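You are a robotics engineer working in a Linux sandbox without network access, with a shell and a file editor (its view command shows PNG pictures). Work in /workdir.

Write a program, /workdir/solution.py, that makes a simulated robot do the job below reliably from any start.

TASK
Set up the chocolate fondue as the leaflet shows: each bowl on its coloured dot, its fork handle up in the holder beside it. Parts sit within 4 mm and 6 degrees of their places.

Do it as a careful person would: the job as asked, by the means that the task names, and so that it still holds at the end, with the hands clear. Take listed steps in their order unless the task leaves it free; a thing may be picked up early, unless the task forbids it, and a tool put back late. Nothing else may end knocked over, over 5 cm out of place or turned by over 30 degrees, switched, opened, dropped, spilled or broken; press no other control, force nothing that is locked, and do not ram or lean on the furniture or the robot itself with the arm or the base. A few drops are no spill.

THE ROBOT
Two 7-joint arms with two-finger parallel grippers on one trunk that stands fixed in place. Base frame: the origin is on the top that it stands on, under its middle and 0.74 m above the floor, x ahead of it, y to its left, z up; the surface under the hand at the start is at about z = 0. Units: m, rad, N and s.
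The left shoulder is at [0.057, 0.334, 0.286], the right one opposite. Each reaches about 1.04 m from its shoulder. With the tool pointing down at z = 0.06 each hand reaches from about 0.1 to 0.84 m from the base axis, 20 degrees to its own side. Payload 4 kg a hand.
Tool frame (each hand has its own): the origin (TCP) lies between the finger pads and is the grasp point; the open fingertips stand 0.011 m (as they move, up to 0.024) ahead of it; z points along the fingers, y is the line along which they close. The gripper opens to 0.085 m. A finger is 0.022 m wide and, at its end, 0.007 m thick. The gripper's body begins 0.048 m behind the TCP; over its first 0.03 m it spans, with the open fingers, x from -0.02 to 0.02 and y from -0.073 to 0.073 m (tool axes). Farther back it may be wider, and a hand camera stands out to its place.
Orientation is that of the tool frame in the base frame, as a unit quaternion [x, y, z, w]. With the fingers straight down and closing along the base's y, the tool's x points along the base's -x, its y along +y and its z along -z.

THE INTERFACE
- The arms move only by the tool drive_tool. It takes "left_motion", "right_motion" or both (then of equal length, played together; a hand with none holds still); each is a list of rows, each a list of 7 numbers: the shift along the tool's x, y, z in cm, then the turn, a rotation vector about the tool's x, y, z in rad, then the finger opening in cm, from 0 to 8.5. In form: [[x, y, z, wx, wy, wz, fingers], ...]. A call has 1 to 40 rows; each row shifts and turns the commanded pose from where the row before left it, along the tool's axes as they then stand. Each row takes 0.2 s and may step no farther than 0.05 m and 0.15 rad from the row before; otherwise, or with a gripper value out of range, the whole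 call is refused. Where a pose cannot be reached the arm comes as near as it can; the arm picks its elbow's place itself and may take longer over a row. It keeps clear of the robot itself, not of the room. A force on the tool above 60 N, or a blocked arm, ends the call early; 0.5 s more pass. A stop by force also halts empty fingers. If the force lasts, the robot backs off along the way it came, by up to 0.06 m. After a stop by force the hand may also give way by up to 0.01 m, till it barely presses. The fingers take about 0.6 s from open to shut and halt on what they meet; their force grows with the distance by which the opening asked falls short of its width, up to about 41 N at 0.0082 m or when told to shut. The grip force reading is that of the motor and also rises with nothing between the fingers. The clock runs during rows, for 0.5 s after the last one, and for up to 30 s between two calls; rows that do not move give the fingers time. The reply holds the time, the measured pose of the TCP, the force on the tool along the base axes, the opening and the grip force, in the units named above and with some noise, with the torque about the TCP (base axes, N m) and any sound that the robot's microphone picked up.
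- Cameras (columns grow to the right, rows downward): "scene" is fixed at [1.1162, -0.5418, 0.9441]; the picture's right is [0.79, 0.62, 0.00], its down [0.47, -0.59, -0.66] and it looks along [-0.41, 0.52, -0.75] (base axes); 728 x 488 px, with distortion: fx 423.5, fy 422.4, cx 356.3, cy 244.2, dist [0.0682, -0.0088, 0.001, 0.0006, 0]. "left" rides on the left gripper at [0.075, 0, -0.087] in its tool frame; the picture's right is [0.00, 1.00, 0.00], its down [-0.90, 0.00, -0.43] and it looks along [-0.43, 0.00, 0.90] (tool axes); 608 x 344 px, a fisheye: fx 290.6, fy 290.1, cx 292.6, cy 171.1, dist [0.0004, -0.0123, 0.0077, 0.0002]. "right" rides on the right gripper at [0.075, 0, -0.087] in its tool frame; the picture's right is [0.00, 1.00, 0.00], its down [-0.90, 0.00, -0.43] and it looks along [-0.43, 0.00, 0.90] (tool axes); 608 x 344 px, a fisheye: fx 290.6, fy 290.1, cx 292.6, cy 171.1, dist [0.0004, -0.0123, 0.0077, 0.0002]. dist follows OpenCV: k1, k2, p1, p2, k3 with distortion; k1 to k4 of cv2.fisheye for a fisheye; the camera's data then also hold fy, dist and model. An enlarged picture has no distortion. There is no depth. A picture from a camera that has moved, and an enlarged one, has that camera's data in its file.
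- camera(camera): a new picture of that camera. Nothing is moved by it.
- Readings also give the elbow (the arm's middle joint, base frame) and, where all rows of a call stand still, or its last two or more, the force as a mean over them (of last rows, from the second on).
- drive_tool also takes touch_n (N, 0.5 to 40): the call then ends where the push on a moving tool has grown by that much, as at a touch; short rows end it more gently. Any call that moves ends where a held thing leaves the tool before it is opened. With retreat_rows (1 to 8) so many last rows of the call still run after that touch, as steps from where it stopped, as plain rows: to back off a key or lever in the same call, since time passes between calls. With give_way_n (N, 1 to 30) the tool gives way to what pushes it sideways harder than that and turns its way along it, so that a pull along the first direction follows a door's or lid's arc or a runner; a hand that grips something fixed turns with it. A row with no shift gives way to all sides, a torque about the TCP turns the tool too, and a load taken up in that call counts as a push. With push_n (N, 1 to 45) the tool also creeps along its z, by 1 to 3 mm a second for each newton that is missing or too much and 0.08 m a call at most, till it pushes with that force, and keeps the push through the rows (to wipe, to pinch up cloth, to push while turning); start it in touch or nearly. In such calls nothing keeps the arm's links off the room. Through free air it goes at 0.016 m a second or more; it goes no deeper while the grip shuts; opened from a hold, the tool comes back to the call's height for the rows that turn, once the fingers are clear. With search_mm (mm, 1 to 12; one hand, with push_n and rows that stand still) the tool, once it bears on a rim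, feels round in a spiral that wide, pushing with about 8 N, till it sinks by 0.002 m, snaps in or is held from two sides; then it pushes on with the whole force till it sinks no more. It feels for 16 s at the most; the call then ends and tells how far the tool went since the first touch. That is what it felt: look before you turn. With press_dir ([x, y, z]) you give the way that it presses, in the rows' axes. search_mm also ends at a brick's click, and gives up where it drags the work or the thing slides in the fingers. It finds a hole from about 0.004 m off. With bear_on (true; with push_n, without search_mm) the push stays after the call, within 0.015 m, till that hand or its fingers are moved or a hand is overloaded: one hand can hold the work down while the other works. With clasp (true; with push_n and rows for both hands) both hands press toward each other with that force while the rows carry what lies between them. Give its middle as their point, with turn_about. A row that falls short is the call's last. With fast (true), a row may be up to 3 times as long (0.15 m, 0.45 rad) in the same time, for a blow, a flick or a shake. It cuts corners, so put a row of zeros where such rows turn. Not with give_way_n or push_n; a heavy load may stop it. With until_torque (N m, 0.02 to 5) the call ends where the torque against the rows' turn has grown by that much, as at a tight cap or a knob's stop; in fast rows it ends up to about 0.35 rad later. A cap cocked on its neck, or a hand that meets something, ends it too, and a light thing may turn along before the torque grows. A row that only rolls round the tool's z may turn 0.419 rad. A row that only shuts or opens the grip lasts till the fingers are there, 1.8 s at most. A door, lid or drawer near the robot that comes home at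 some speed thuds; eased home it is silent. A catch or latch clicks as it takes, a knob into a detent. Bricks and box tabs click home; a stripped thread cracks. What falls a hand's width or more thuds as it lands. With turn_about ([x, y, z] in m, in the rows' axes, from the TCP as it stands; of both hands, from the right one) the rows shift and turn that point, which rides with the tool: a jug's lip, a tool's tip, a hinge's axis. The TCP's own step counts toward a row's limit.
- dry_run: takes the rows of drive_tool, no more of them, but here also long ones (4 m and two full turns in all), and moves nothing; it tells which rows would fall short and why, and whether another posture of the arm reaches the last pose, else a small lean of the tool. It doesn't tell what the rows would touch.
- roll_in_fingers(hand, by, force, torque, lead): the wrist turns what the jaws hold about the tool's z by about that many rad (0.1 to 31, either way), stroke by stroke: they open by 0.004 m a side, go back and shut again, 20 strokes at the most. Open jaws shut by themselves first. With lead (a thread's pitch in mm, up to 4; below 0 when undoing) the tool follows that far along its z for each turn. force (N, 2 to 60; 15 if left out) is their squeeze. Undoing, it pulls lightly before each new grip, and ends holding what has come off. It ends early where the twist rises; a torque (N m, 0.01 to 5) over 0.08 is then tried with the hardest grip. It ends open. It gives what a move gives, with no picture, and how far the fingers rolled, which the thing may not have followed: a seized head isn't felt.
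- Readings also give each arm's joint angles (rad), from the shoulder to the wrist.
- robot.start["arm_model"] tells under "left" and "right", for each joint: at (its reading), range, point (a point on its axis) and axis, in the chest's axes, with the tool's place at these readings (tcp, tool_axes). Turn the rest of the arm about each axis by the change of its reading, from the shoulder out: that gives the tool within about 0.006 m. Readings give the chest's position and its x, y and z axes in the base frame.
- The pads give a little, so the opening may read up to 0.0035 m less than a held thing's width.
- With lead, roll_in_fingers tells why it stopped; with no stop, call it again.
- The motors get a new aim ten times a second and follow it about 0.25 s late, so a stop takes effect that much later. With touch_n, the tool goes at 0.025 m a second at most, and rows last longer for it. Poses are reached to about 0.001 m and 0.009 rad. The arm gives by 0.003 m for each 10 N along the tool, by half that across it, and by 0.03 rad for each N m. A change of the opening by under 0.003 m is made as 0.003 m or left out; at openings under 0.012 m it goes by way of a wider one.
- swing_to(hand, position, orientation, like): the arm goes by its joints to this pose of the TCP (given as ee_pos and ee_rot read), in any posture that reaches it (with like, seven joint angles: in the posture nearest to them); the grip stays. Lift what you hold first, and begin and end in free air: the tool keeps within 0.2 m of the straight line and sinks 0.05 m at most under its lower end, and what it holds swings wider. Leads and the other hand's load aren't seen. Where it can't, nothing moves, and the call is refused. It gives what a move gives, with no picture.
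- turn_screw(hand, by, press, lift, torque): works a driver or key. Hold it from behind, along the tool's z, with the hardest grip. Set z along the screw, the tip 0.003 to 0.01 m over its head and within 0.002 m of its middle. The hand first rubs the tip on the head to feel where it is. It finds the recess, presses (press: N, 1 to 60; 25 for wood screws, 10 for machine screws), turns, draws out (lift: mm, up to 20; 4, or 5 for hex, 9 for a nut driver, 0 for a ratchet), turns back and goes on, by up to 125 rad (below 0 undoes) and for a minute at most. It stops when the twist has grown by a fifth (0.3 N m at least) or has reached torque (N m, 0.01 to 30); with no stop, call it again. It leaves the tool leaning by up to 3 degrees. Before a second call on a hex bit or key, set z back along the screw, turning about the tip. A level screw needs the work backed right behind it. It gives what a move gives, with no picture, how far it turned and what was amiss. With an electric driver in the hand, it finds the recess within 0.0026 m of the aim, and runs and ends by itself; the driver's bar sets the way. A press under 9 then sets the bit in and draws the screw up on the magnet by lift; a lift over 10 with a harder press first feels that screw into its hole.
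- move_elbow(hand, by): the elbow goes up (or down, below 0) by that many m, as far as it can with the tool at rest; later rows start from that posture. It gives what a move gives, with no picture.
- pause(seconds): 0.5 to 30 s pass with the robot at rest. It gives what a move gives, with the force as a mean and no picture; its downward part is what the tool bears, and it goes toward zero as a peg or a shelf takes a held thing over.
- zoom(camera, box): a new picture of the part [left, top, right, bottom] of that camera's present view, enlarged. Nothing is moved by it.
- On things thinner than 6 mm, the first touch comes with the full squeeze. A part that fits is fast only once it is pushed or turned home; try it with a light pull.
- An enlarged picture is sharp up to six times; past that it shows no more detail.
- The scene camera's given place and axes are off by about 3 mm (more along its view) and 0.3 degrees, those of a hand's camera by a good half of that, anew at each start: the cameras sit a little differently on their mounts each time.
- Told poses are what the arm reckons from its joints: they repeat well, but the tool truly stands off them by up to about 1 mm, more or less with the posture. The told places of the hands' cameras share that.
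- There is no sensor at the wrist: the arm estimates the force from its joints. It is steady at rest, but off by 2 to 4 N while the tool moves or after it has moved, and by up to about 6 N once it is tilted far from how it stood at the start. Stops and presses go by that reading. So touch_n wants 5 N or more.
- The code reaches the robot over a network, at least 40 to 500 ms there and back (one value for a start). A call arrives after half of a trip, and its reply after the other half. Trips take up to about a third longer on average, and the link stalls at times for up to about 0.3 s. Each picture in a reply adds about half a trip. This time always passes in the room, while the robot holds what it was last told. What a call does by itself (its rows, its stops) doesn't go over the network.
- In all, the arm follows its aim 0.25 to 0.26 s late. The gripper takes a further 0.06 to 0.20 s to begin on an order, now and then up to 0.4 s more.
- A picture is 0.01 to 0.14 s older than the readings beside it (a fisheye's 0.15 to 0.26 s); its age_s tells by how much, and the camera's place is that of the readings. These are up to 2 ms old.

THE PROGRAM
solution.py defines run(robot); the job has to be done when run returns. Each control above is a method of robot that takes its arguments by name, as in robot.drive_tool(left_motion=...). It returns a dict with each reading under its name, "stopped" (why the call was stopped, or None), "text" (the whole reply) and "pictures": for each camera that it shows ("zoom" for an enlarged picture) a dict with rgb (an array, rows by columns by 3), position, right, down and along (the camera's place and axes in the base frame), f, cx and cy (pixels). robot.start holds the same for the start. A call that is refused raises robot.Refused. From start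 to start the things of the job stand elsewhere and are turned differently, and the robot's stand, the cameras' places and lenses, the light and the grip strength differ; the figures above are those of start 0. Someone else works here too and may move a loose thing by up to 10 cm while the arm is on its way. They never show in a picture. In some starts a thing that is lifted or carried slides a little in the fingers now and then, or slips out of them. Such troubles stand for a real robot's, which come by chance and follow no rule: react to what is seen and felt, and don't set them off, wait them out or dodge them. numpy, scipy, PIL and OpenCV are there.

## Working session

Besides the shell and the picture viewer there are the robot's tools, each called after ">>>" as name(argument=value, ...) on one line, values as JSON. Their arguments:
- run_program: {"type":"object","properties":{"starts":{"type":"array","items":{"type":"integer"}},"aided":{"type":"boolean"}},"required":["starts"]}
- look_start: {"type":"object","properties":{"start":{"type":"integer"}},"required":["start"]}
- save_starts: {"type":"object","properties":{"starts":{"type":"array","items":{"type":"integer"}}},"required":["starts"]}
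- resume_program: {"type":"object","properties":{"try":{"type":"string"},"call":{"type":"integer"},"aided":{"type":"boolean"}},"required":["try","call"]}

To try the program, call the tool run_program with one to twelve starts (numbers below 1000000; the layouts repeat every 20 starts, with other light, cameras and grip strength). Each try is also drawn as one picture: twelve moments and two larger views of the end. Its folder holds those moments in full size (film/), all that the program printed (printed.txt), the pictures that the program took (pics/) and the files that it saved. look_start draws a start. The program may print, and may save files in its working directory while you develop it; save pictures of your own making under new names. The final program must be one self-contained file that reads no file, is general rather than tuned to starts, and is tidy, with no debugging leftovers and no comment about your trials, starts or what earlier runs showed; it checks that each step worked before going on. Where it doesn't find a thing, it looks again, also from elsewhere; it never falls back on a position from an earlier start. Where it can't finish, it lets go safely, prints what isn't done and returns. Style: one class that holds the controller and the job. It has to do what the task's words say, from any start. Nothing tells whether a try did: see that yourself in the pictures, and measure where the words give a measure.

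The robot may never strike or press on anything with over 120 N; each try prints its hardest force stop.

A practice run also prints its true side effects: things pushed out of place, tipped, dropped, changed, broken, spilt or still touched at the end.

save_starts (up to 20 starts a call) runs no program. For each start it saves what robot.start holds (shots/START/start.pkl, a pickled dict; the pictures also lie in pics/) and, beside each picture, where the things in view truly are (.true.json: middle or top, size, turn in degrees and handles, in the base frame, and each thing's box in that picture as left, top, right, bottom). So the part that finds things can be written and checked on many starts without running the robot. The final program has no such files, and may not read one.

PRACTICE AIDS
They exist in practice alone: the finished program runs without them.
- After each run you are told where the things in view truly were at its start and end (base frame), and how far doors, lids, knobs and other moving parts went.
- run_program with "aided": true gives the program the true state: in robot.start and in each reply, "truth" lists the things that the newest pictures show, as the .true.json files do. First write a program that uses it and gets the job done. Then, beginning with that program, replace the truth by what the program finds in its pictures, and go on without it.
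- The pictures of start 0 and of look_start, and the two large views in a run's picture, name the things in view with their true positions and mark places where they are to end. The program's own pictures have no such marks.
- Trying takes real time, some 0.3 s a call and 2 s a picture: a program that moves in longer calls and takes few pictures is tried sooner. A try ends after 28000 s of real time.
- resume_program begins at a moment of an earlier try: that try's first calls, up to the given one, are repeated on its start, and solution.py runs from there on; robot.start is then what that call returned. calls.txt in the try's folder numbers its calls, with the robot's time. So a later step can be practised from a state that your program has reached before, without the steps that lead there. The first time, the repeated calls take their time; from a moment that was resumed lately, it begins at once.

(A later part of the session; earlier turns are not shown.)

>>> run_program(starts=[2,9,12,14,23], aided=true)

```text
start 2: the program ran to its end; ended at 3537 s after 1416 calls; force stops 0; side effects: none; picture: runs/040_start2/film.png
truly, at the start (base frame, m): fondue board middle [0.505, 0.036, 0.032], turned 88.0 degrees; black leg middle [0.668, -0.265, 0.049], turned 87.0 degrees; black leg middle [0.67, -0.218, 0.049], turned 87.0 degrees; black leg middle [0.673, -0.171, 0.049], turned 87.0 degrees; pink tealight middle [0.523, -0.345, 0.013], turned 87.0 degrees; pot ring middle [0.556, -0.219, 0.01], turned 87.0 degrees; fondue pot middle [0.63, -0.351, 0.036], turned 87.0 degrees; red dip bowl middle [0.643, 0.459, 0.023], turned 93.0 degrees; red fondue fork middle [0.58, 0.313, 0.023], turned 93.0 degrees; green dip bowl middle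 [0.603, 0.393, 0.023], turned 93.0 degrees; green fondue fork middle [0.583, 0.253, 0.023], turned 93.0 degrees; yellow dip bowl middle [0.55, 0.454, 0.023], turned 93.0 degrees; yellow fondue fork middle [0.578, 0.343, 0.023], turned 93.0 degrees; blue dip bowl middle [0.511, 0.388, 0.023], turned 93.0 degrees; blue fondue fork middle [0.581, 0.283, 0.023], turned 93.0 degrees; fondue set leaflet middle [0.261, 0.028, 0.133], turned 84.0 degrees
truly, at the end (base frame, m): fondue board middle [0.505, 0.036, 0.032], turned 88.0 degrees; black leg middle [0.449, 0.038, 0.062], turned 85.0 degrees; black leg middle [0.531, -0.013, 0.062], turned 68.0 degrees; black leg middle [0.534, 0.083, 0.062], turned 85.0 degrees; pink tealight middle [0.505, 0.036, 0.026], turned 83.0 degrees; pot ring middle [0.497, 0.036, 0.098], turned 88.0 degrees; fondue pot middle [0.505, 0.036, 0.105], turned 69.0 degrees; red dip bowl middle [0.542, -0.077, 0.036], turned 61.0 degrees; red fondue fork middle [0.575, -0.066, 0.128], turned -7.0 degrees; green dip bowl middle [0.461, -0.074, 0.036], turned -16.0 degrees; green fondue fork middle [0.427, -0.03, 0.104], turned 1.0 degrees; yellow dip bowl middle [0.469, 0.148, 0.036], turned 90.0 degrees; yellow fondue fork middle [0.432, 0.108, 0.104], turned 20.0 degrees; blue dip bowl middle [0.549, 0.146, 0.036], turned 76.0 degrees; blue fondue fork middle [0.58, 0.104, 0.104], turned -110.0 degrees; toy boat middle [0.45, -0.5, 0.018], turned 160.0 degrees
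Not done: red fork

start 9: the program ran to its end; ended at 4233 s after 1545 calls; force stops 0; side effects: none; picture: runs/040_start9/film.png
truly, at the start (base frame, m): fondue board middle [0.578, -0.001, 0.032], turned 92.0 degrees; black leg middle [0.735, -0.302, 0.049], turned 95.0 degrees; black leg middle [0.731, -0.255, 0.049], turned 95.0 degrees; black leg middle [0.727, -0.208, 0.049], turned 95.0 degrees; pink tealight middle [0.621, -0.41, 0.013], turned -96.0 degrees; pot ring middle [0.618, -0.272, 0.01], turned 95.0 degrees; fondue pot middle [0.709, -0.393, 0.036], turned 95.0 degrees; red dip bowl middle [0.673, 0.423, 0.023], turned 87.0 degrees; red fondue fork middle [0.595, 0.285, 0.023], turned 87.0 degrees; green dip bowl middle [0.627, 0.362, 0.023], turned 87.0 degrees; green fondue fork middle [0.591, 0.225, 0.023], turned 87.0 degrees; yellow dip bowl middle [0.58, 0.428, 0.023], turned 87.0 degrees; yellow fondue fork middle [0.596, 0.315, 0.023], turned 87.0 degrees; blue dip bowl middle [0.534, 0.367, 0.023], turned 87.0 degrees; blue fondue fork middle [0.593, 0.255, 0.023], turned 87.0 degrees; fondue set leaflet middle [0.3, -0.098, 0.133], turned 88.0 degrees
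truly, at the end (base frame, m): fondue board middle [0.577, -0.002, 0.032], turned 93.0 degrees; black leg middle [0.522, -0.005, 0.062], turned 124.0 degrees; black leg middle [0.602, 0.047, 0.062], turned 99.0 degrees; black leg middle [0.607, -0.049, 0.062], turned 113.0 degrees; pink tealight middle [0.577, -0.002, 0.026], turned -107.0 degrees; pot ring middle [0.569, -0.003, 0.098], turned 93.0 degrees; fondue pot middle [0.577, -0.002, 0.105], turned 98.0 degrees; red dip bowl middle [0.623, -0.112, 0.036], turned 76.0 degrees; red fondue fork middle [0.656, -0.096, 0.128], turned 0.0 degrees; green dip bowl middle [0.543, -0.117, 0.036], turned -18.0 degrees; green fondue fork middle [0.505, -0.102, 0.128], turned 1.0 degrees; yellow dip bowl middle [0.531, 0.107, 0.036], turned -126.0 degrees; yellow fondue fork middle [0.497, 0.061, 0.104], turned -11.0 degrees; blue dip bowl middle [0.612, 0.112, 0.036], turned 89.0 degrees; blue fondue fork middle [0.649, 0.069, 0.104], turned -8.0 degrees; toy boat middle [0.5, -0.55, 0.018], turned 160.0 degrees
Not done: green fork, red fork

start 12: the program ran to its end; ended at 5215 s after 1718 calls; force stops 0; side effects: none; picture: runs/040_start12/film.png
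truly, at the start (base frame, m): fondue board middle [0.48, -0.01, 0.032], turned 90.0 degrees; black leg middle [0.639, -0.302, 0.049], turned 89.0 degrees; black leg middle [0.64, -0.255, 0.049], turned 89.0 degrees; black leg middle [0.641, -0.208, 0.049], turned 89.0 degrees; pink tealight middle [0.475, -0.356, 0.013], turned -41.0 degrees; pot ring middle [0.526, -0.26, 0.01], turned 89.0 degrees; fondue pot middle [0.604, -0.39, 0.036], turned 89.0 degrees; red dip bowl middle [0.571, 0.428, 0.023], turned 89.0 degrees; red fondue fork middle [0.497, 0.288, 0.023], turned 89.0 degrees; green dip bowl middle [0.526, 0.365, 0.023], turned 89.0 degrees; green fondue fork middle [0.495, 0.228, 0.023], turned 89.0 degrees; yellow dip bowl middle [0.478, 0.43, 0.023], turned 89.0 degrees; yellow fondue fork middle [0.498, 0.318, 0.023], turned 89.0 degrees; blue dip bowl middle [0.433, 0.367, 0.023], turned 89.0 degrees; blue fondue fork middle [0.496, 0.258, 0.023], turned 89.0 degrees; fork tray middle [0.501, 0.338, 0.012], turned 89.0 degrees
truly, at the end (base frame, m): fondue board middle [0.478, -0.011, 0.032], turned 91.0 degrees; black leg middle [0.507, -0.059, 0.062], turned 77.0 degrees; black leg middle [0.423, -0.012, 0.062], turned 108.0 degrees; black leg middle [0.505, 0.037, 0.062], turned 89.0 degrees; pink tealight middle [0.479, -0.012, 0.026], turned -40.0 degrees; pot ring middle [0.471, -0.011, 0.098], turned 91.0 degrees; fondue pot middle [0.478, -0.011, 0.105], turned 122.0 degrees; red dip bowl middle [0.519, -0.123, 0.036], turned 136.0 degrees; red fondue fork middle [0.553, -0.109, 0.128], turned -4.0 degrees; green dip bowl middle [0.44, -0.123, 0.036], turned 73.0 degrees; green fondue fork middle [0.403, -0.085, 0.104], turned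 -4.0 degrees; yellow dip bowl middle [0.437, 0.101, 0.036], turned 60.0 degrees; yellow fondue fork middle [0.404, 0.053, 0.104], turned -32.0 degrees; blue dip bowl middle [0.516, 0.101, 0.036], turned 74.0 degrees; blue fondue fork middle [0.555, 0.062, 0.104], turned -29.0 degrees; toy boat middle [0.4, -0.55, 0.018], turned 160.0 degrees
Not done: red fork, yellow fork

start 14: the program ran to its end; ended at 2376 s after 835 calls; force stops 0; side effects: none; picture: runs/040_start14/film.png
truly, at the start (base frame, m): fondue board middle [0.4, 0.033, 0.032], turned 90.0 degrees; black leg middle [0.575, -0.27, 0.049], turned 87.0 degrees; black leg middle [0.578, -0.223, 0.049], turned 87.0 degrees; black leg middle [0.58, -0.176, 0.049], turned 87.0 degrees; pink tealight middle [0.418, -0.359, 0.013], turned 51.0 degrees; pot ring middle [0.464, -0.223, 0.01], turned 87.0 degrees; fondue pot middle [0.538, -0.356, 0.036], turned 87.0 degrees; red dip bowl middle [0.581, 0.454, 0.023], turned 83.0 degrees; red fondue fork middle [0.493, 0.322, 0.023], turned 83.0 degrees; green dip bowl middle [0.53, 0.396, 0.023], turned 83.0 degrees; green fondue fork middle [0.486, 0.262, 0.023], turned 83.0 degrees; yellow dip bowl middle [0.489, 0.466, 0.023], turned 83.0 degrees; yellow fondue fork middle [0.497, 0.352, 0.023], turned 83.0 degrees; blue dip bowl middle [0.438, 0.408, 0.023], turned 83.0 degrees; blue fondue fork middle [0.489, 0.292, 0.023], turned 83.0 degrees; pot tray middle [0.497, -0.277, 0.013], turned 87.0 degrees
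truly, at the end (base frame, m): fondue board middle [0.397, 0.031, 0.032], turned 92.0 degrees; black leg middle [0.342, 0.029, 0.062], turned 89.0 degrees; black leg middle [0.424, 0.08, 0.062], turned 89.0 degrees; black leg middle [0.427, -0.016, 0.062], turned 69.0 degrees; pink tealight middle [0.398, 0.031, 0.026], turned 49.0 degrees; pot ring middle [0.39, 0.03, 0.098], turned 92.0 degrees; fondue pot middle [0.397, 0.031, 0.105], turned 120.0 degrees; red dip bowl middle [0.441, -0.08, 0.036], turned 55.0 degrees; red fondue fork middle [0.478, -0.039, 0.104], turned 44.0 degrees; green dip bowl middle [0.361, -0.082, 0.036], turned -25.0 degrees; green fondue fork middle [0.326, -0.043, 0.104], turned 59.0 degrees; yellow dip bowl middle [0.355, 0.142, 0.036], turned 50.0 degrees; yellow fondue fork middle [0.317, 0.096, 0.104], turned -49.0 degrees; blue dip bowl middle [0.434, 0.144, 0.036], turned 84.0 degrees; blue fondue fork middle [0.473, 0.106, 0.104], turned -32.0 degrees; toy boat middle [0.35, -0.5, 0.018], turned 160.0 degrees
The fondue is set up.

start 23: the program ran to its end; ended at 1652 s after 642 calls; force stops 0; side effects: none; picture: runs/040_start23/film.png
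truly, at the start (base frame, m): fondue board middle [0.403, 0.078, 0.032], turned 45.0 degrees; black leg middle [0.29, -0.219, 0.049], turned 46.0 degrees; black leg middle [0.322, -0.185, 0.049], turned 46.0 degrees; black leg middle [0.354, -0.15, 0.049], turned 46.0 degrees; pink tealight middle [0.138, -0.204, 0.013], turned 83.0 degrees; pot ring middle [0.235, -0.111, 0.01], turned 46.0 degrees; fondue pot middle [0.214, -0.283, 0.036], turned -152.0 degrees; red dip bowl middle [0.785, 0.275, 0.023], turned 38.0 degrees; red fondue fork middle [0.629, 0.242, 0.023], turned 39.0 degrees; green dip bowl middle [0.708, 0.269, 0.023], turned 38.0 degrees; green fondue fork middle [0.582, 0.205, 0.023], turned 39.0 degrees; yellow dip bowl middle [0.727, 0.348, 0.023], turned 38.0 degrees; yellow fondue fork middle [0.653, 0.261, 0.023], turned 39.0 degrees; blue dip bowl middle [0.65, 0.342, 0.023], turned 38.0 degrees; blue fondue fork middle [0.606, 0.224, 0.023], turned 39.0 degrees; pot tray middle [0.225, -0.174, 0.013], turned 47.0 degrees
truly, at the end (base frame, m): fondue board middle [0.459, 0.037, 0.032], turned 48.0 degrees; black leg middle [0.417, 0.074, 0.062], turned 50.0 degrees; black leg middle [0.447, -0.017, 0.062], turned 50.0 degrees; black leg middle [0.511, 0.054, 0.062], turned 50.0 degrees; pink tealight middle [0.458, 0.037, 0.026], turned 71.0 degrees; pot ring middle [0.453, 0.042, 0.098], turned 48.0 degrees; fondue pot middle [0.459, 0.038, 0.105], turned -163.0 degrees; red dip bowl middle [0.414, -0.073, 0.036], turned 71.0 degrees; red fondue fork middle [0.472, -0.067, 0.104], turned 71.0 degrees; green dip bowl middle [0.355, -0.02, 0.036], turned 2.0 degrees; green fondue fork middle [0.353, 0.033, 0.104], turned -43.0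 degrees; yellow dip bowl middle [0.503, 0.147, 0.036], turned 36.0 degrees; yellow fondue fork middle [0.449, 0.141, 0.104], turned -40.0 degrees; blue dip bowl middle [0.563, 0.094, 0.036], turned 101.0 degrees; blue fondue fork middle [0.561, 0.036, 0.104], turned -14.0 degrees; fondue set leaflet middle [0.219, 0.245, 0.133], turned 49.0 degrees
The fondue is set up.
```

```bash
cd /workdir && cp solution.py scratch/solution_040_dev.py && cp scratch/solution_037.py solution.py && cp -r src src_040 && ls && wc -l src/* && cat scratch/k4.txt | tail -5; tail -5 scratch/k1.txt; tail -5 scratch/k3.txt
```

```text
__pycache__
build.py
pics
runs
scratch
shots
solution.py
src
src_024
src_026
src_027b
src_028a
src_030
src_031
src_033
src_035
src_036
src_037
src_040
start0
  262 src/a_shapes.py
  287 src/b_vision.py
  221 src/c_body.py
   99 src/d_parts.py
  915 src/e_job.py
 1784 total
15 l(0.5)-90r75l(0.3)-90r-22l(0.4)-83l-60l(0.5)-112l67 ['The fondue is set up.'] []
16 l(0.4)-97r-29l(0.2)-89r-44l(0.5)-104l31l(0.6)-104l-104 ['The fondue is set up.'] []
17 l(0.6)-99l-99l(0.4)-99l59l(0.3)-76l-39l(0.4)-91l-121 ['The fondue is set up.'] []
18 l(0.4)-83r-45l(0.3)-83r-22l(0.6)-83l-90l(0.5)-105l-105 ['The fondue is set up.'] []
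19 l(0.4)-90r-38l(0.3)-98r127l(0.3)-76r14l(0.5)-106l-83 ['The fondue is set up.'] []
15 board [ 0.58 -0.01] rrrrrrlllll-90Rl-83Rl-53Ll-83L sw 7 sim 881s cpu 105s top [60, 122, 122, 92, 133, 130, 160, 159, 90, 60, 334, 99, 193, 193] ['The fondue is set up.'] []
16 board [ 0.48 -0.01] rrrrrrlllll-97Rl-89Rl-104Ll-119L sw 2 sim 821s cpu 155s top [60, 92, 122, 92, 133, 130, 160, 160, 90, 60, 294, 334, 193, 100] ['The fondue is set up.'] []
17 board [0.51 0.04] rrrrrrlllll-99Rl-99Rl-99Ll-121L sw 5 sim 841s cpu 137s top [60, 62, 92, 92, 133, 130, 160, 160, 90, 60, 334, 234, 223, 104] ['The fondue is set up.'] []
18 board [ 0.58 -0.01] rrrrrrlllll-83Rl-83Rl-60Ll-105L sw 3 sim 837s cpu 104s top [60, 92, 122, 92, 132, 130, 160, 159, 90, 60, 334, 333, 193, 102] ['The fondue is set up.'] []
19 board [ 0.58 -0.01] rrrrrrlllll-90Rl-98Rl-46Ll-83L sw 7 sim 853s cpu 120s top [60, 122, 122, 62, 132, 130, 60, 60, 159, 160, 334, 91, 233, 90] ['The fondue is set up.'] ['tight left None None']
    for r in Pool().imap(one,[int(a) for a in sys.argv[1:]] or [23,28]+[n for n in range(20) if n not in (3,8)]): print(r,flush=True)
             ~~~~~~~~~~~^^^^^^^^^^^^^^^^^^^^^^^^^^^^^^^^^^^^^^^^^^^^^^^^^^^^^^^^^^^^^^^^^^^^^^^^^^^^^^^^^^^^^^^^
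    raise value
AttributeError: 'K' object has no attribute 'hands'
```

```bash
cd /workdir && for s in 2 9; do echo "== $s"; grep -E "PRINT|LODGE|SET_DOWN|FIND|TAKE .*fork|RIGHT_FORK" runs/040_start$s/log.txt | sed -E "s/^ *[0-9.]+ #[0-9]+ //;s/PRINT .*doesn't stand in its place/x/;s/ fork//g" | cut -c1-60 | tr '\n' ';' | cut -c1-3500; echo; done
```

```text
== 2
FIND board;PRINT tealight: the tealight doesn't go into its place;SET_DOWN right;FIND tealight;PRINT leg 2: test set-down;SET_DOWN right;FIND leg 2;PRINT green bowl: test set-down;SET_DOWN left;FIND green bowl;TAKE red;LODGE red;x;TAKE red;PRINT red: the red doesn't stay where it was seen;TAKE red;PRINT red: the red doesn't stay where it was seen;TAKE red;PRINT red: the red doesn't stay where it was seen;TAKE red;PRINT red: the red doesn't stay where it was seen;TAKE red;PRINT red: the red doesn't stay where it was seen;TAKE red;PRINT red: the red doesn't stay where it was seen;TAKE red;PRINT red: the red doesn't stay where it was seen;TAKE red;PRINT red: the red doesn't stay where it was seen;TAKE red;PRINT red: the red doesn't stay where it was seen;TAKE green;LODGE green;x;TAKE green;PRINT green: the green doesn't stay where it was seen;TAKE green;PRINT green: the green doesn't stay where it was seen;TAKE green;x;RIGHT_FORK green;TAKE blue;PRINT blue: test set-down;SET_DOWN left;FIND blue;TAKE blue;PRINT blue: the fingers didn't close on the blue;FIND blue;TAKE blue;PRINT blue: the fingers didn't close on the blue;FIND blue;TAKE blue;x;RIGHT_FORK blue;TAKE yellow;LODGE yellow;x;TAKE yellow;x;RIGHT_FORK yellow;x;RIGHT_FORK yellow;x;RIGHT_FORK yellow;x;RIGHT_FORK yellow;x;RIGHT_FORK yellow;x;RIGHT_FORK yellow;x;RIGHT_FORK yellow;x;RIGHT_FORK yellow;x;TAKE red;PRINT red: the red doesn't stay where it was seen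;TAKE red;PRINT red: the red doesn't stay where it was seen;TAKE red;PRINT red: the red doesn't stay where it was seen;TAKE red;PRINT red: the red doesn't stay where it was seen;TAKE red;PRINT red: the red doesn't stay where it was seen;TAKE red;PRINT red: the red doesn't stay where it was seen;TAKE red;PRINT red: the red doesn't stay where it was seen;TAKE red;PRINT red: the red doesn't stay where it was seen;TAKE red;PRINT red: the red doesn't stay where it was seen;TAKE red;PRINT red: the red doesn't stay where it was seen;x;RIGHT_FORK blue;RIGHT_FORK yellow;x;RIGHT_FORK yellow;x;RIGHT_FORK yellow;x;RIGHT_FORK yellow;x;RIGHT_FORK yellow;x;RIGHT_FORK yellow;PRINT Not done: red;

== 9
FIND board;PRINT leg 2: test set-down;SET_DOWN right;FIND leg 2;PRINT green bowl: test set-down;SET_DOWN left;FIND green bowl;PRINT yellow bowl: the yellow bowl slipped out;FIND yellow bowl;TAKE red;LODGE red;x;TAKE red;FIND red;PRINT red: the red is nowhere to be seen;FIND red;TAKE red;PRINT red: the red doesn't stay where it was seen;TAKE red;PRINT red: the red doesn't stay where it was seen;TAKE red;PRINT red: the red doesn't stay where it was seen;TAKE red;PRINT red: the red doesn't stay where it was seen;TAKE red;PRINT red: the red doesn't stay where it was seen;TAKE red;FIND red;FIND red;PRINT red: the red doesn't stay where it was seen;FIND red;TAKE red;PRINT red: the red doesn't stay where it was seen;TAKE red;PRINT red: the red doesn't stay where it was seen;TAKE green;LODGE green;x;TAKE green;FIND green;PRINT green: the green doesn't stay where it was seen;TAKE green;PRINT green: the green doesn't stay where it was seen;TAKE green;PRINT green: the green doesn't stay where it was seen;TAKE green;PRINT green: the green doesn't stay where it was seen;TAKE green;PRINT green: the green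 doesn't stay where it was seen;TAKE green;PRINT green: the green doesn't stay where it was seen;TAKE green;PRINT green: the green doesn't stay where it was seen;TAKE green;PRINT green: the green doesn't stay where it was seen;TAKE green;PRINT green: the green doesn't stay where it was seen;TAKE blue;PRINT blue: test set-down;SET_DOWN left;FIND blue;TAKE blue;TAKE yellow;LODGE yellow;x;TAKE yellow;TAKE red;PRINT red: the red doesn't stay where it was seen;TAKE red;PRINT red: the red doesn't stay where it was seen;TAKE red;PRINT red: the red doesn't stay where it was seen;TAKE red;PRINT red: the red doesn't stay where it was seen;TAKE red;PRINT red: the red doesn't stay where it was seen;TAKE red;PRINT red: the red doesn't stay where it was seen;TAKE red;PRINT red: the red doesn't stay where it was seen;TAKE red;PRINT red: the red doesn't stay where it was seen;TAKE red;PRINT red: the red doesn't stay where it was seen;TAKE red;PRINT red: the red doesn't stay where it was seen;TAKE green;PRINT green: the green doesn't stay where it was seen;TAKE green;PRINT green: the green doesn't stay where it was seen;TAKE green;PRINT green: the green doesn't stay where it was seen;TAKE green;PRINT green: the green doesn't stay where it was seen;TAKE green;PRINT green: the green doesn't stay where it was seen;TAKE green;PRINT green: the green doesn't stay where it was seen;TAKE green;PRINT green: the green doesn't stay where it was seen;TAKE green;PRINT green: the green doesn't stay where it was seen;TAKE green;PRINT green: the green doesn't stay where it was seen;TAKE green;PRINT green: the green doesn't stay where it was seen;PRINT Not done: green, red;
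```

```bash
cd /workdir && sed -n 1,470p src/e_job.py
```

```text
# ---------------------------------------------------------------- the controller and the job

HOVER = 0.07        # the hand looks at a part from so far before it grips
LIFT = 0.055        # and lifts it straight up by so much
ROOM = 0.015        # kept around the hand and its load on the way
SAG = 0.02          # kept under the load besides, since it may slide in the fingers
FULL_OPENING = 0.085
LONGEST_REACH = 0.724
PARKING = np.array([0.42, 0.42, 0.32])


class Fondue:
    """Keeps a model of what stands on the table, plans the arms' ways through it, and does the job."""

    def __init__(self, robot):
        start = robot.start
        chest = axes_pose(start["chest position"], start["chest axes"])
        self.robot = robot
        self.tool, self.angles, self.width, self.force = {}, {}, {}, {}
        self.note(start)
        self.arm = {hand: make_arm(start["arm_model"][hand], chest) for hand in HANDS}
        self.told_mount = {hand: invert(self.tool[hand]) @ told_pose(start["pictures"][hand]) for hand in HANDS}
        self.mount = dict(self.told_mount)
        self.cast = {hand: colour_cast(start["pictures"][hand]["rgb"]) for hand in HANDS}
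        self.opening = {hand: FULL_OPENING for hand in HANDS}
        self.held = {hand: None for hand in HANDS}
        self.grasp = {}         # the held part's pose in the tool's axes
        self.pose = {}          # where each thing that isn't held was last seen
        self.row = along(0, 0.5)
        self.keep_out = [(TABLE, along(2, TALLEST * MM))]
        self.done = set()
        self.missed = set()     # not seen again where it was
        self.facing = {}        # the heading of a flat side of each standing fork's head
        self.grips_tried = {}   # how often each hand has used each grip on a part
        self.rightings = dict.fromkeys(FORKS, 0)
        self.random = np.random.default_rng(0)

    # ------------------------------------------------------------ moving

    def note(self, reply):
        for hand in HANDS:
            turn = Rotation.from_quat(reply[hand + "_ee_rot"]).as_rotvec()
            self.tool[hand] = rigid(reply[hand + "_ee_pos"], turn)
            self.angles[hand] = np.array(reply[hand + "_joint angles"])
            self.width[hand] = reply[hand + "_grip_width"]
            self.force[hand] = reply[hand + "_contact_force"]
        return reply["stopped"]

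    def act(self, hand, control, /, **arguments):
        """Move a hand by one of the robot's controls. Tells why it stopped early, or None."""
        stopped, name = self.note(control(**arguments)), self.held[hand]
        if name and (self.width[hand] < PARTS[name]["width"] - 0.0045 or "left the tool" in (stopped or "")):
            self.pose[name], self.held[hand] = self.held_pose(hand), None
            self.missed.add(name)
            raise RuntimeError(f"the {name} slipped out")
        return stopped

    def drive(self, hand, path, **options):
        """Send the tool along poses, one a row."""
        steps = invert(np.concatenate([self.tool[hand][None], path[:-1]])) @ path
        rows = np.c_[100 * steps[:, :3, 3], turn_of(steps), np.full(len(path), 100 * self.opening[hand])].tolist()
        for first in range(0, len(rows), 40):
            stopped = self.act(hand, self.robot.drive_tool, **{hand + "_motion": rows[first:first + 40]}, **options)
            if stopped:
                return stopped
        return None

    def swing_through(self, hand, steps):
        """Send the arm through rows of joint angles."""
        for angles, pose in zip(steps, forward(self.arm[hand], steps)[0]):
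            stopped = self.act(hand, self.robot.swing_to, hand=hand, position=pose[:3, 3].tolist(),
                               orientation=Rotation.from_rotvec(turn_of(pose)).as_quat().tolist(), like=angles.tolist())
            if stopped:
                return stopped
        return None

    def straight(self, hand, goal, pace=0.02, **options):
        return self.drive(hand, stretch(self.tool[hand], goal, pace), **options)

    def set_fingers(self, hand, opening):
        if opening != self.opening[hand]:
            self.opening[hand] = opening
            self.drive(hand, self.tool[hand][None])

    def held_pose(self, hand):
        return self.tool[hand] @ self.grasp[self.held[hand]]

    def solids(self, hand, without=None):
        """All known things that a hand may run into, or that may hide something from it."""
        other = OTHER[hand]
        found = [(POLE, np.eye(4)), (make_solid(boxes=hand_boxes(self.width[other])), self.tool[other])]
        own, corners = (links(self.arm[each], self.angles[each][None])[0][0] for each in (hand, other))
        for a, b in [own[:2], *zip(corners, corners[1:])]:
            found.append((make_solid([(0, 0, 0, 48, -20, length(b - a) / MM + 20)]), pointing(a, b - a)))
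        found += [(SHAPES[name], pose) for name, pose in self.pose.items() if name != without]
        if self.held[other] not in (None, without):
            found.append((SHAPES[self.held[other]], self.held_pose(other)))
        return found

    def clearance(self, hand, poses, width=None, without=None):
        """The least gap between the gripper and anything else, for each tool pose."""
        balls = hand_balls(self.width[hand] if width is None else width)
        return (gaps(self.keep_out + self.solids(hand, without), apply(poses, balls[:, :3])) - balls[:, 3]).min(-1)

    def way_gaps(self, hand, poses):
        """The same for the gripper together with its load, also if that should sag."""
        least, name = self.clearance(hand, poses), self.held[hand]
        for sag in (0, SAG) if name else ():
            balls = PARTS[name]["balls"]
            centres = apply(along(2, -sag) @ poses @ self.grasp[name], balls[:, :3])
            gap = gaps(self.keep_out + self.solids(hand), centres) - balls[:, 3]
            least = np.minimum(least, gap.min(-1) + sag / 2)
        return least

    def link_gaps(self, hand, angles):
        """The same for the arm's links, for rows of joint angles."""
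        return gaps(self.keep_out + self.solids(hand), links(self.arm[hand], angles)[1]).min(1) - 0.042

    def wrist_reach(self, hand, poses):
        return poses[..., :3, 3] - 0.31 * poses[..., :3, 2] - self.arm[hand]["points"][1]

    def awkwardness(self, hand, poses):
        """A cost for tool poses that stretch or fold the arm or twist the wrist; endless out of reach."""
        wrist = self.wrist_reach(hand, poses)
        reach = length(wrist)
        outward = (poses[..., :2, 0] * wrist[..., :2]).sum(-1) / length(wrist[..., :2])
        cost = np.interp(reach, [0.25, 0.33, 0.4, 0.69, 0.73], [6, 0.7, 0, 0, 2.4]) + 2 * np.maximum(-0.4 - outward, 0)
        return np.where(reach < LONGEST_REACH, cost, np.inf)

    def nearer_hand(self, point):
        """The hand whose shoulder is nearer to a point, unless it is too near."""
        reach = {hand: length((point - self.arm[hand]["points"][1])[:2]) for hand in HANDS}
        return min(HANDS, key=lambda hand: reach[hand] + (reach[hand] < 0.27))

    def effort(self, hand, poses):
        """A cost for the way to tool poses, higher where the direct way would strain the arm."""
        flat = poses.reshape(-1, 4, 4)
        angles = np.tile(self.angles[hand], (len(flat), 1))
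        for _ in range(12):
            angles = approach(self.arm[hand], angles, flat)[0]
        distance, angle = apart(self.tool[hand], poses)
        return 2 * distance + 0.25 * angle + np.clip(8 * (strain(angles) - 0.9), 0, 1.2).reshape(distance.shape)

    def raised(self, hand, pose, height):
        """A tool pose lifted to a height, and moved toward or from the shoulder as far as the arm needs."""
        pose = along(2, max(height - pose[2, 3], 0)) @ pose
        wrist = self.wrist_reach(hand, pose)
        least, most = np.sqrt(np.maximum(np.array([0.3, 0.705]) ** 2 - wrist[2] ** 2, 0.01)) / length(wrist[:2])
        return rigid([*wrist[:2] * (np.clip(1, least, most) - 1), 0]) @ pose

    def ways(self, hand, goal):
        """Ways to a tool pose, the plainest first: straight, by ever greater heights, then with a change of posture."""
        start, arm = self.tool[hand], self.arm[hand]
        pace = 0.03 if self.held[hand] else 0.045
        heights = max(start[2, 3], goal[2, 3]) + np.array([0, 0.03, 0.06, 0.1, 0.15, 0.21, 0.28])
        corners = [(start, goal)] + [(self.raised(hand, start, z), self.raised(hand, goal, z)) for z in heights[heights < 0.5]]
        ramps = [(stretch(start, first, pace), stretch(last, goal, pace)) for first, last in corners]
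        for (first, last), (up, down) in zip(corners, ramps):
            for long_way in (False, True):
                yield [np.concatenate([up, stretch(first, last, pace, long_way), down])]
        ends = postures(arm, goal)
        for (up, down), end in itertools.product(ramps, ends):
            before, after = follow(arm, self.angles[hand], up), follow(arm, end, down[::-1])
            if before is not None and after is not None:
                yield [up, swing(arm, before[-1], after[-1]), down]

    def route(self, hand, goal, room=ROOM, most_strain=1.0):
        """A free way to a tool pose that the arm can follow, or None.

        Further poses may come with the goal, which the arm must be able to go on to from there.
        Near its ends, a way needs no more room than there is at those ends.
        """
        arm, sequel = self.arm[hand], goal.reshape(-1, 4, 4)
        for way in self.ways(hand, sequel[0]):
            trail = trace(arm, self.angles[hand], way)
            if trail is None or strain(trail[-1]) > most_strain:
                continue
            gap = self.link_gaps(hand, trail)
            if gap.min() < min(room, gap[0] - 0.002) or not self.can_go_on(hand, trail[-1], sequel, room):
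                continue
            path = refined(forward(arm, trail)[0])
            gap = self.way_gaps(hand, path)
            gone = np.r_[0, np.cumsum(np.dot([1, 0.1], apart(path[:-1], path[1:])))]
            ends = np.minimum(gap[0] + 6 * room * gone, gap[-1] + 6 * room * (gone[-1] - gone))
            if (gap > np.minimum(room, ends) - 0.002).all():
                return way
        return None

    def can_go_on(self, hand, angles, poses, room):
        """Whether an arm can go on from a posture through some tool poses, with room around its links."""
        trail = follow(self.arm[hand], angles, refined(poses))
        return trail is not None and self.link_gaps(hand, trail).min() > room

    def take_way(self, hand, goals):
        """Go to the first of some tool poses to which there is a way. Tells which one it was, or None."""
        for room, most_strain in ((ROOM, 1.0), (ROOM, np.inf), (ROOM / 3, np.inf)):
            for index, goal in enumerate(goals):
                way = self.route(hand, goal, room, most_strain)
                if way:
                    self.go(hand, way)
                    return index
            self.raise_elbow(hand)
        return None

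    def seek_way(self, hand, goals):
        """The same, if need be after the other hand has made room, after a step aside, or by way of the parking place."""
        index, other = self.take_way(hand, goals), OTHER[hand]
        remedies = [lambda: self.withdraw(other), lambda: self.step_aside(hand, goals), lambda: self.withdraw(hand)]
        for remedy in remedies[1:] if self.held[other] else remedies:
            if index is None and len(goals):
                remedy()
                index = self.take_way(hand, goals)
        return index

    def travel(self, hand, goals):
        index = self.seek_way(hand, goals)
        if index is None:
            raise RuntimeError(f"the {hand} arm finds no free way")
        return index

    def withdraw(self, hand):
        """Take a hand to its parking place, if there is a way."""
        if not self.is_parked(hand) and self.take_way(hand, self.parking(hand)) is None:
            self.step_aside(hand, self.parking(hand))
            self.take_way(hand, self.parking(hand))

    def step_aside(self, hand, goals):
        """Make a short move to where an arm has more room; if possible, one after which there is a way to a goal."""
        start, steps = self.tool[hand], []
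        for shift in self.random.normal(size=(90, 3)) * self.random.uniform(0.03, 0.1, (90, 1)):
            path = stretch(start, rigid(shift) @ start, 0.012)
            trail = follow(self.arm[hand], self.angles[hand], path)
            if trail is not None:
                gap = np.minimum(self.way_gaps(hand, path), self.link_gaps(hand, trail))
                if gap.min() > min(gap[0], ROOM) - 0.002:
                    steps.append((self.awkwardness(hand, path[-1]) - 30 * gap[-1], path, trail[-1]))
        steps = sorted(steps, key=lambda step: step[0])[:12]
        helpful = (path for _, path, angles in steps if self.has_way_from(hand, path[-1], angles, goals[:3]))
        if steps:
            self.drive(hand, next(helpful, steps[0][1]), touch_n=12)

    def has_way_from(self, hand, pose, angles, goals):
        """Whether an arm would find a way to one of some goals if it stood otherwise."""
        now = self.tool[hand], self.angles[hand]
        self.tool[hand], self.angles[hand] = pose, angles
        found = any(self.route(hand, goal, ROOM, np.inf) for goal in goals)
        self.tool[hand], self.angles[hand] = now
        return found

    def go(self, hand, way):
        for stage in way:
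            stopped = self.swing_through(hand, stage) if is_swing(stage) else self.drive(hand, stage)
            if stopped or not is_swing(stage) and apart(self.tool[hand], stage[-1])[0] > 0.01:
                raise RuntimeError(f"the {hand} arm was held up on its way ({stopped})")

    def raise_elbow(self, hand):
        """Bring an elbow that has drifted outward back up."""
        if abs(self.angles[hand][2]) > 0.5:
            try:
                self.note(self.robot.move_elbow(hand=hand, by=0.3))
            except self.robot.Refused:
                pass

    def parking(self, hand):
        """Tool poses out of the way, the nearest first."""
        spots = rigid(PARKING * [1, SIDE[hand], 1]) @ about(2, full_turn(12)) @ DOWN
        return spots[np.argsort(self.awkwardness(hand, spots) + self.effort(hand, spots))[:6]]

    def is_parked(self, hand):
        return length(self.tool[hand][:3, 3] - PARKING * [1, SIDE[hand], 1]) < 0.03

    def park(self, hand):
        if not self.is_parked(hand):
            self.travel(hand, self.parking(hand))
            self.raise_elbow(hand)

    # ------------------------------------------------------------ looking

    def picture(self, hand, point=None, radius=None):
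        """A hand camera's picture: all of it, or enlarged to so many metres around a point."""
        lens = self.robot.start["pictures"][hand]
        if radius is None:
            picture = self.robot.camera(camera=hand)["pictures"][hand]
        else:
            ahead = apply(invert(self.tool[hand] @ self.mount[hand]), point[None])[0]
            size = np.array(lens["rgb"].shape[1::-1])
            half = np.clip(lens["f"] * np.arctan2(radius, length(ahead)), 52, size[1] / 2)
            centre = np.clip(pixels(lens, ahead), half, size - half)
            box = np.r_[centre - half, centre + half].astype(int).tolist()
            picture = self.robot.zoom(camera=hand, box=box)["pictures"]["zoom"]
        self.tool[hand] = told_pose(picture) @ invert(self.told_mount[hand])
        view = dict(picture, hand=hand, pose=self.tool[hand] @ self.mount[hand], cast=self.cast[hand], maps={},
                    blur=0.7 if radius is None else 1.0)
        view["free"] = hand_mask(view, self.width[hand], self.mount[hand])
        return view

    def sight_lines(self, hand, eyes, points, name, screens=()):
        """Which of the points of a thing can be seen from each eye, with all else in the way."""
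        solids = [*screens, *self.solids(hand, name)]
        if self.held[hand] not in (None, name):
            solids.append((SHAPES[self.held[hand]], self.held_pose(hand)))
        rays = eyes[..., None, :] - points
        reach = length(rays)[..., None]
        steps = np.minimum(np.r_[2:30:2.5, 30:260:7] * MM, 0.9 * reach) / reach
        return gaps(solids, points[:, None] + steps[..., None] * rays[..., None, :], 0.002).min(-1) > 0

    def measure(self, name, views, guess, spread, pivot=None, piece=None):
        """Fit a thing, or a piece of it, near a guess, leaving out what other things hide of it."""
        shape, trimmed = piece or SHAPES[name], []
        for view in views:
            points = apply(guess, outline(shape, view, (invert(view["pose"]) @ guess)[None])[0][0])
            trimmed.append(dict(view, in_sight=self.sight_lines(view["hand"], view["pose"][:3, 3], points, name)))
        return fit(shape, trimmed, guess, spread, pivot)

    def go_and_look(self, hand, points, distance, unlike=(), name=None, sideways=False):
        """Bring a camera to where it sees the points, from another side than in the earlier views."""
        point = points.mean(0)
        leans = (-0.6, -0.3, 1.0, 1.25) if sideways else (-0.3, 0, 0.2, 0.45)
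        tools = (about(2, full_turn(18))[:, None] @ DOWN @ about(1, np.array(leans))).reshape(-1, 4, 4)
        sights = (tools @ self.mount[hand] @ about(0, 0.17))[:, :3, 2]
        eyes = point - distance * sights
        tools[:, :3, 3] = eyes - apply(tools, self.mount[hand][None, :3, 3])[:, 0]
        cost = self.awkwardness(hand, tools) + self.effort(hand, tools)
        cost[np.minimum(self.clearance(hand, tools), self.clearance(hand, tools, FULL_OPENING)) < ROOM] = np.inf
        cost += 8 * (1 - self.sight_lines(hand, eyes, points, name, self.keep_out[1:]).mean(-1))
        for view in unlike:
            earlier = point - view["pose"][:3, 3]
            if sideways:
                cost += 8 * np.maximum(abs(np.cos(np.arctan2(*sights.T[:2]) - np.arctan2(*earlier[:2]))) - 0.5, 0)
            else:
                cost += 12 * np.maximum(0.5 - length(sights - earlier / length(earlier)), 0)
        self.travel(hand, tools[cheapest(cost, 10)])
        self.set_fingers(hand, FULL_OPENING)

    def move_board(self, pose):
        """Note where the board is; the parts on it go along."""
        back = invert(self.pose.get("board", pose))
        self.pose["board"] = pose
        for name in PARTS.keys() & self.pose.keys():
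            if (abs((back @ self.pose[name])[:2, 3]) < BOARD["high"][:2]).all():
                self.pose[name] = pose @ back @ self.pose[name]

    def refit_fallen(self, name, views, pose):
        """Further fits of a part that may be propped up on something; a leg may also lie the other way round."""
        shape, finds = SHAPES[name], []
        tilt = 0.15 if shape["high"][2] > 0.08 else 0.3
        for guess in (pose, pose @ LEG_REVERSED) if shape is LEG and pose[2, 2] < 0.8 else (pose,):
            for size in (1, 0.5):
                finds.append(self.measure(name, views, guess, size * leeway(shape, guess, 0.007, 0.007, tilt, tilt)))
                guess = finds[-1]["pose"]
        return [dict(find, score=find["score"] - 0.03) for find in finds]

    def merit(self, name, views, find, astray):
        """How far a find is to be trusted: not at all for a like part seen again, or a fallen one seen from one side."""
        shape, pose = SHAPES[name], find["pose"]
        middle, upward = middle_of(shape, pose), pose[2, 2]
        alike = [(shape, self.pose[other]) for other in self.pose.keys() - self.missed - {name} if SHAPES[other] is shape]
        if not is_seen(find) or gaps(alike, middle) < (0.025 if upward > 0.7 else 0.003):
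            return 0
        if not astray:
            return find["score"]
        sunk = gaps([(TABLE, np.eye(4)), (BOARD, self.pose["board"])], middle) < 0.0015
        if sunk or find["sides"] < 2 and upward < 0.995:
            return 0
        pin = np.mean([paint_score(LEG_PIN, view, pose[None]) for view in views]) if shape is LEG else 0
        return find["score"] + 0.15 * find["shown"] + pin

    def spot(self, name, views, point, astray=True):
        """Search the pictures for a thing around a point, and note its pose. Tells how well it fits; 0 if it isn't there.

        A part that is astray may be on the table, a tray or the board, or in its place.
        """
        shape, finds, astray = SHAPES[name], [], astray and name in PARTS
        heights = (0.003, 0.018) if astray else (0.017,) if name in FORKS else (0.005,) if name in PARTS else (0.0,)
        rests = [] if name in FORKS else [(np.eye(4), 1 if shape["round"] else 72)]
        if not rests or astray and name not in ("ring", "pot"):
            rests.append((along(2, shape["high"][0]) @ about(1, np.pi / 2), 36))
        if astray and shape is LEG:
            rests.append((LEG_PROPPED, 36))
        if astray and self.done.issuperset(PARTS[name]["needs"]):
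            finds.append(self.locate_standing(name, views, self.place_of(name)[0]))
        for view in views:
            for (rest, turns), height in itertools.product(rests, heights):
                for pose in scan(shape, view, along(2, height) @ rest, full_turn(turns), point):
                    finds.append(self.measure(name, views, pose, leeway(shape, pose, 0.004, 0.005, 0.03, 0.04)))
                    if astray and finds[-1]["paint"] > 0.35 and finds[-1]["sides"] > 1:
                        finds += self.refit_fallen(name, views, finds[-1]["pose"])
            merits = [self.merit(name, views, find, astray) for find in finds]
            best = finds[np.argmax(merits)] if any(merits) else None
            if best and (best["score"] > 1 or not astray or view is views[-1]):
                if name == "board":
                    self.move_board(best["pose"])
                self.pose[name] = best["pose"]
                self.missed.discard(name)
                return best["score"]
        return 0

    def survey(self, hand, point, distance=0.3):
        """Two pictures of the table around a point, from different sides."""
        views = []
        for _ in range(2):
            self.go_and_look(hand, np.array([point]), distance, views)
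            views.append(self.picture(hand))
        return views

    def find(self, name):
        """Look for a thing where it was last, and then over all of the table until it shows clearly."""
        last, doubtful = middle_of(SHAPES[name], self.pose.get(name, self.row)), {}
        spots = apply(self.row, np.array([[x, y, 0] for x in (-0.03, 0.12) for y in (-0.42, -0.21, 0, 0.21, 0.42)]))
        for x, y, _ in [last, *spots[np.argsort(length(spots - last))]]:
            point = np.array([x, y, 0.02])
            hand = self.nearer_hand(point)
            hand = OTHER[hand] if self.held[hand] else hand
            if not self.held[OTHER[hand]]:
                self.park(OTHER[hand])
            score = self.spot(name, self.survey(hand, point, 0.41 if name == "board" else 0.3), point)
            if score > 0.83:
                return
            if score:
                doubtful[score] = self.pose[name]
        if not doubtful:
            raise RuntimeError(f"the {name} is nowhere to be seen")
        self.pose[name] = doubtful[max(doubtful)]

    def calibrate(self, hand):
        """Find how a camera sits on its mount, from pictures of the board with the hand turned three ways."""
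        board, views, finds = self.pose["board"], [], []
        outward = board[:3, 3] - self.arm[hand]["points"][1]
        turns = np.array([-1.7, 0, 1.7]) * (-1 if self.angles[hand][6] > 0 else 1)
        for turn, height in zip(turns + np.arctan2(outward[1], outward[0]) + np.pi, (0.13, 0.24, 0.13)):
            self.travel(hand, [self.raised(hand, rigid(board[:3, 3]) @ about(2, turn) @ DOWN, height)])
            views.append(self.picture(hand, board[:3, 3], 0.2))
            finds.append(self.measure("board", views[-1:], board, [0.005, 0.005, 0.004, 0.005, 0.005, 0.02]))
        if not all(map(is_seen, finds)):
            raise RuntimeError("the board is not where it was")
        board, fix = fit_mount(views, [find["pose"] for find in finds])
        self.mount[hand] = self.mount[hand] @ fix
        self.move_board(board)

    def locate(self, name, views, guess, spread, wide, pivot=None):
        """Fit a thing within a spread of a guess; or within a wide one, if it fits clearly better there."""
        near = self.measure(name, views, guess, spread, pivot)
        far = self.measure(name, views, guess, wide, pivot) if near["edge"] < 0.75 else near
        if far["score"] > near["score"] + 0.06:
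            return self.measure(name, views, far["pose"], spread, pivot)
        return near

    def measure_board(self, views):
        """Bring the board's pose up to date, as far as it shows, or look for it. Tells whether it has stayed put."""
        before, spread = self.pose["board"], np.array([0.002, 0.002, 0.001, 0.002, 0.002, 0.008])
        find = self.measure("board", views, before, spread)
        if find["shown"] > 0.1 and find["edge"] < 1.3 * min(find["shown"], 0.3):
            self.find("board")
        elif find["shown"] > 0.2:
            self.move_board(find["pose"])
        return apart(before, self.pose["board"])[0] < 0.004

    def line_up(self, name, views):
        """Correct the camera's pose in pictures of a fork by where each of them shows the holder."""
        board, holder = self.pose["board"], holder_shape(PARTS[name]["place"][:2, 3] / MM)
        for view in views:
            find = self.measure("board", [view], board, [0.001, 0.001, 0, 0.012, 0.012, 0], view["pose"], holder)
            if find["edge"] > 0.5:
                view["pose"] = board @ invert(find["pose"]) @ view["pose"]

    def still_there(self, name, view):
        """Whether a picture shows a thing where it is thought to be, or None if it can't tell.
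```

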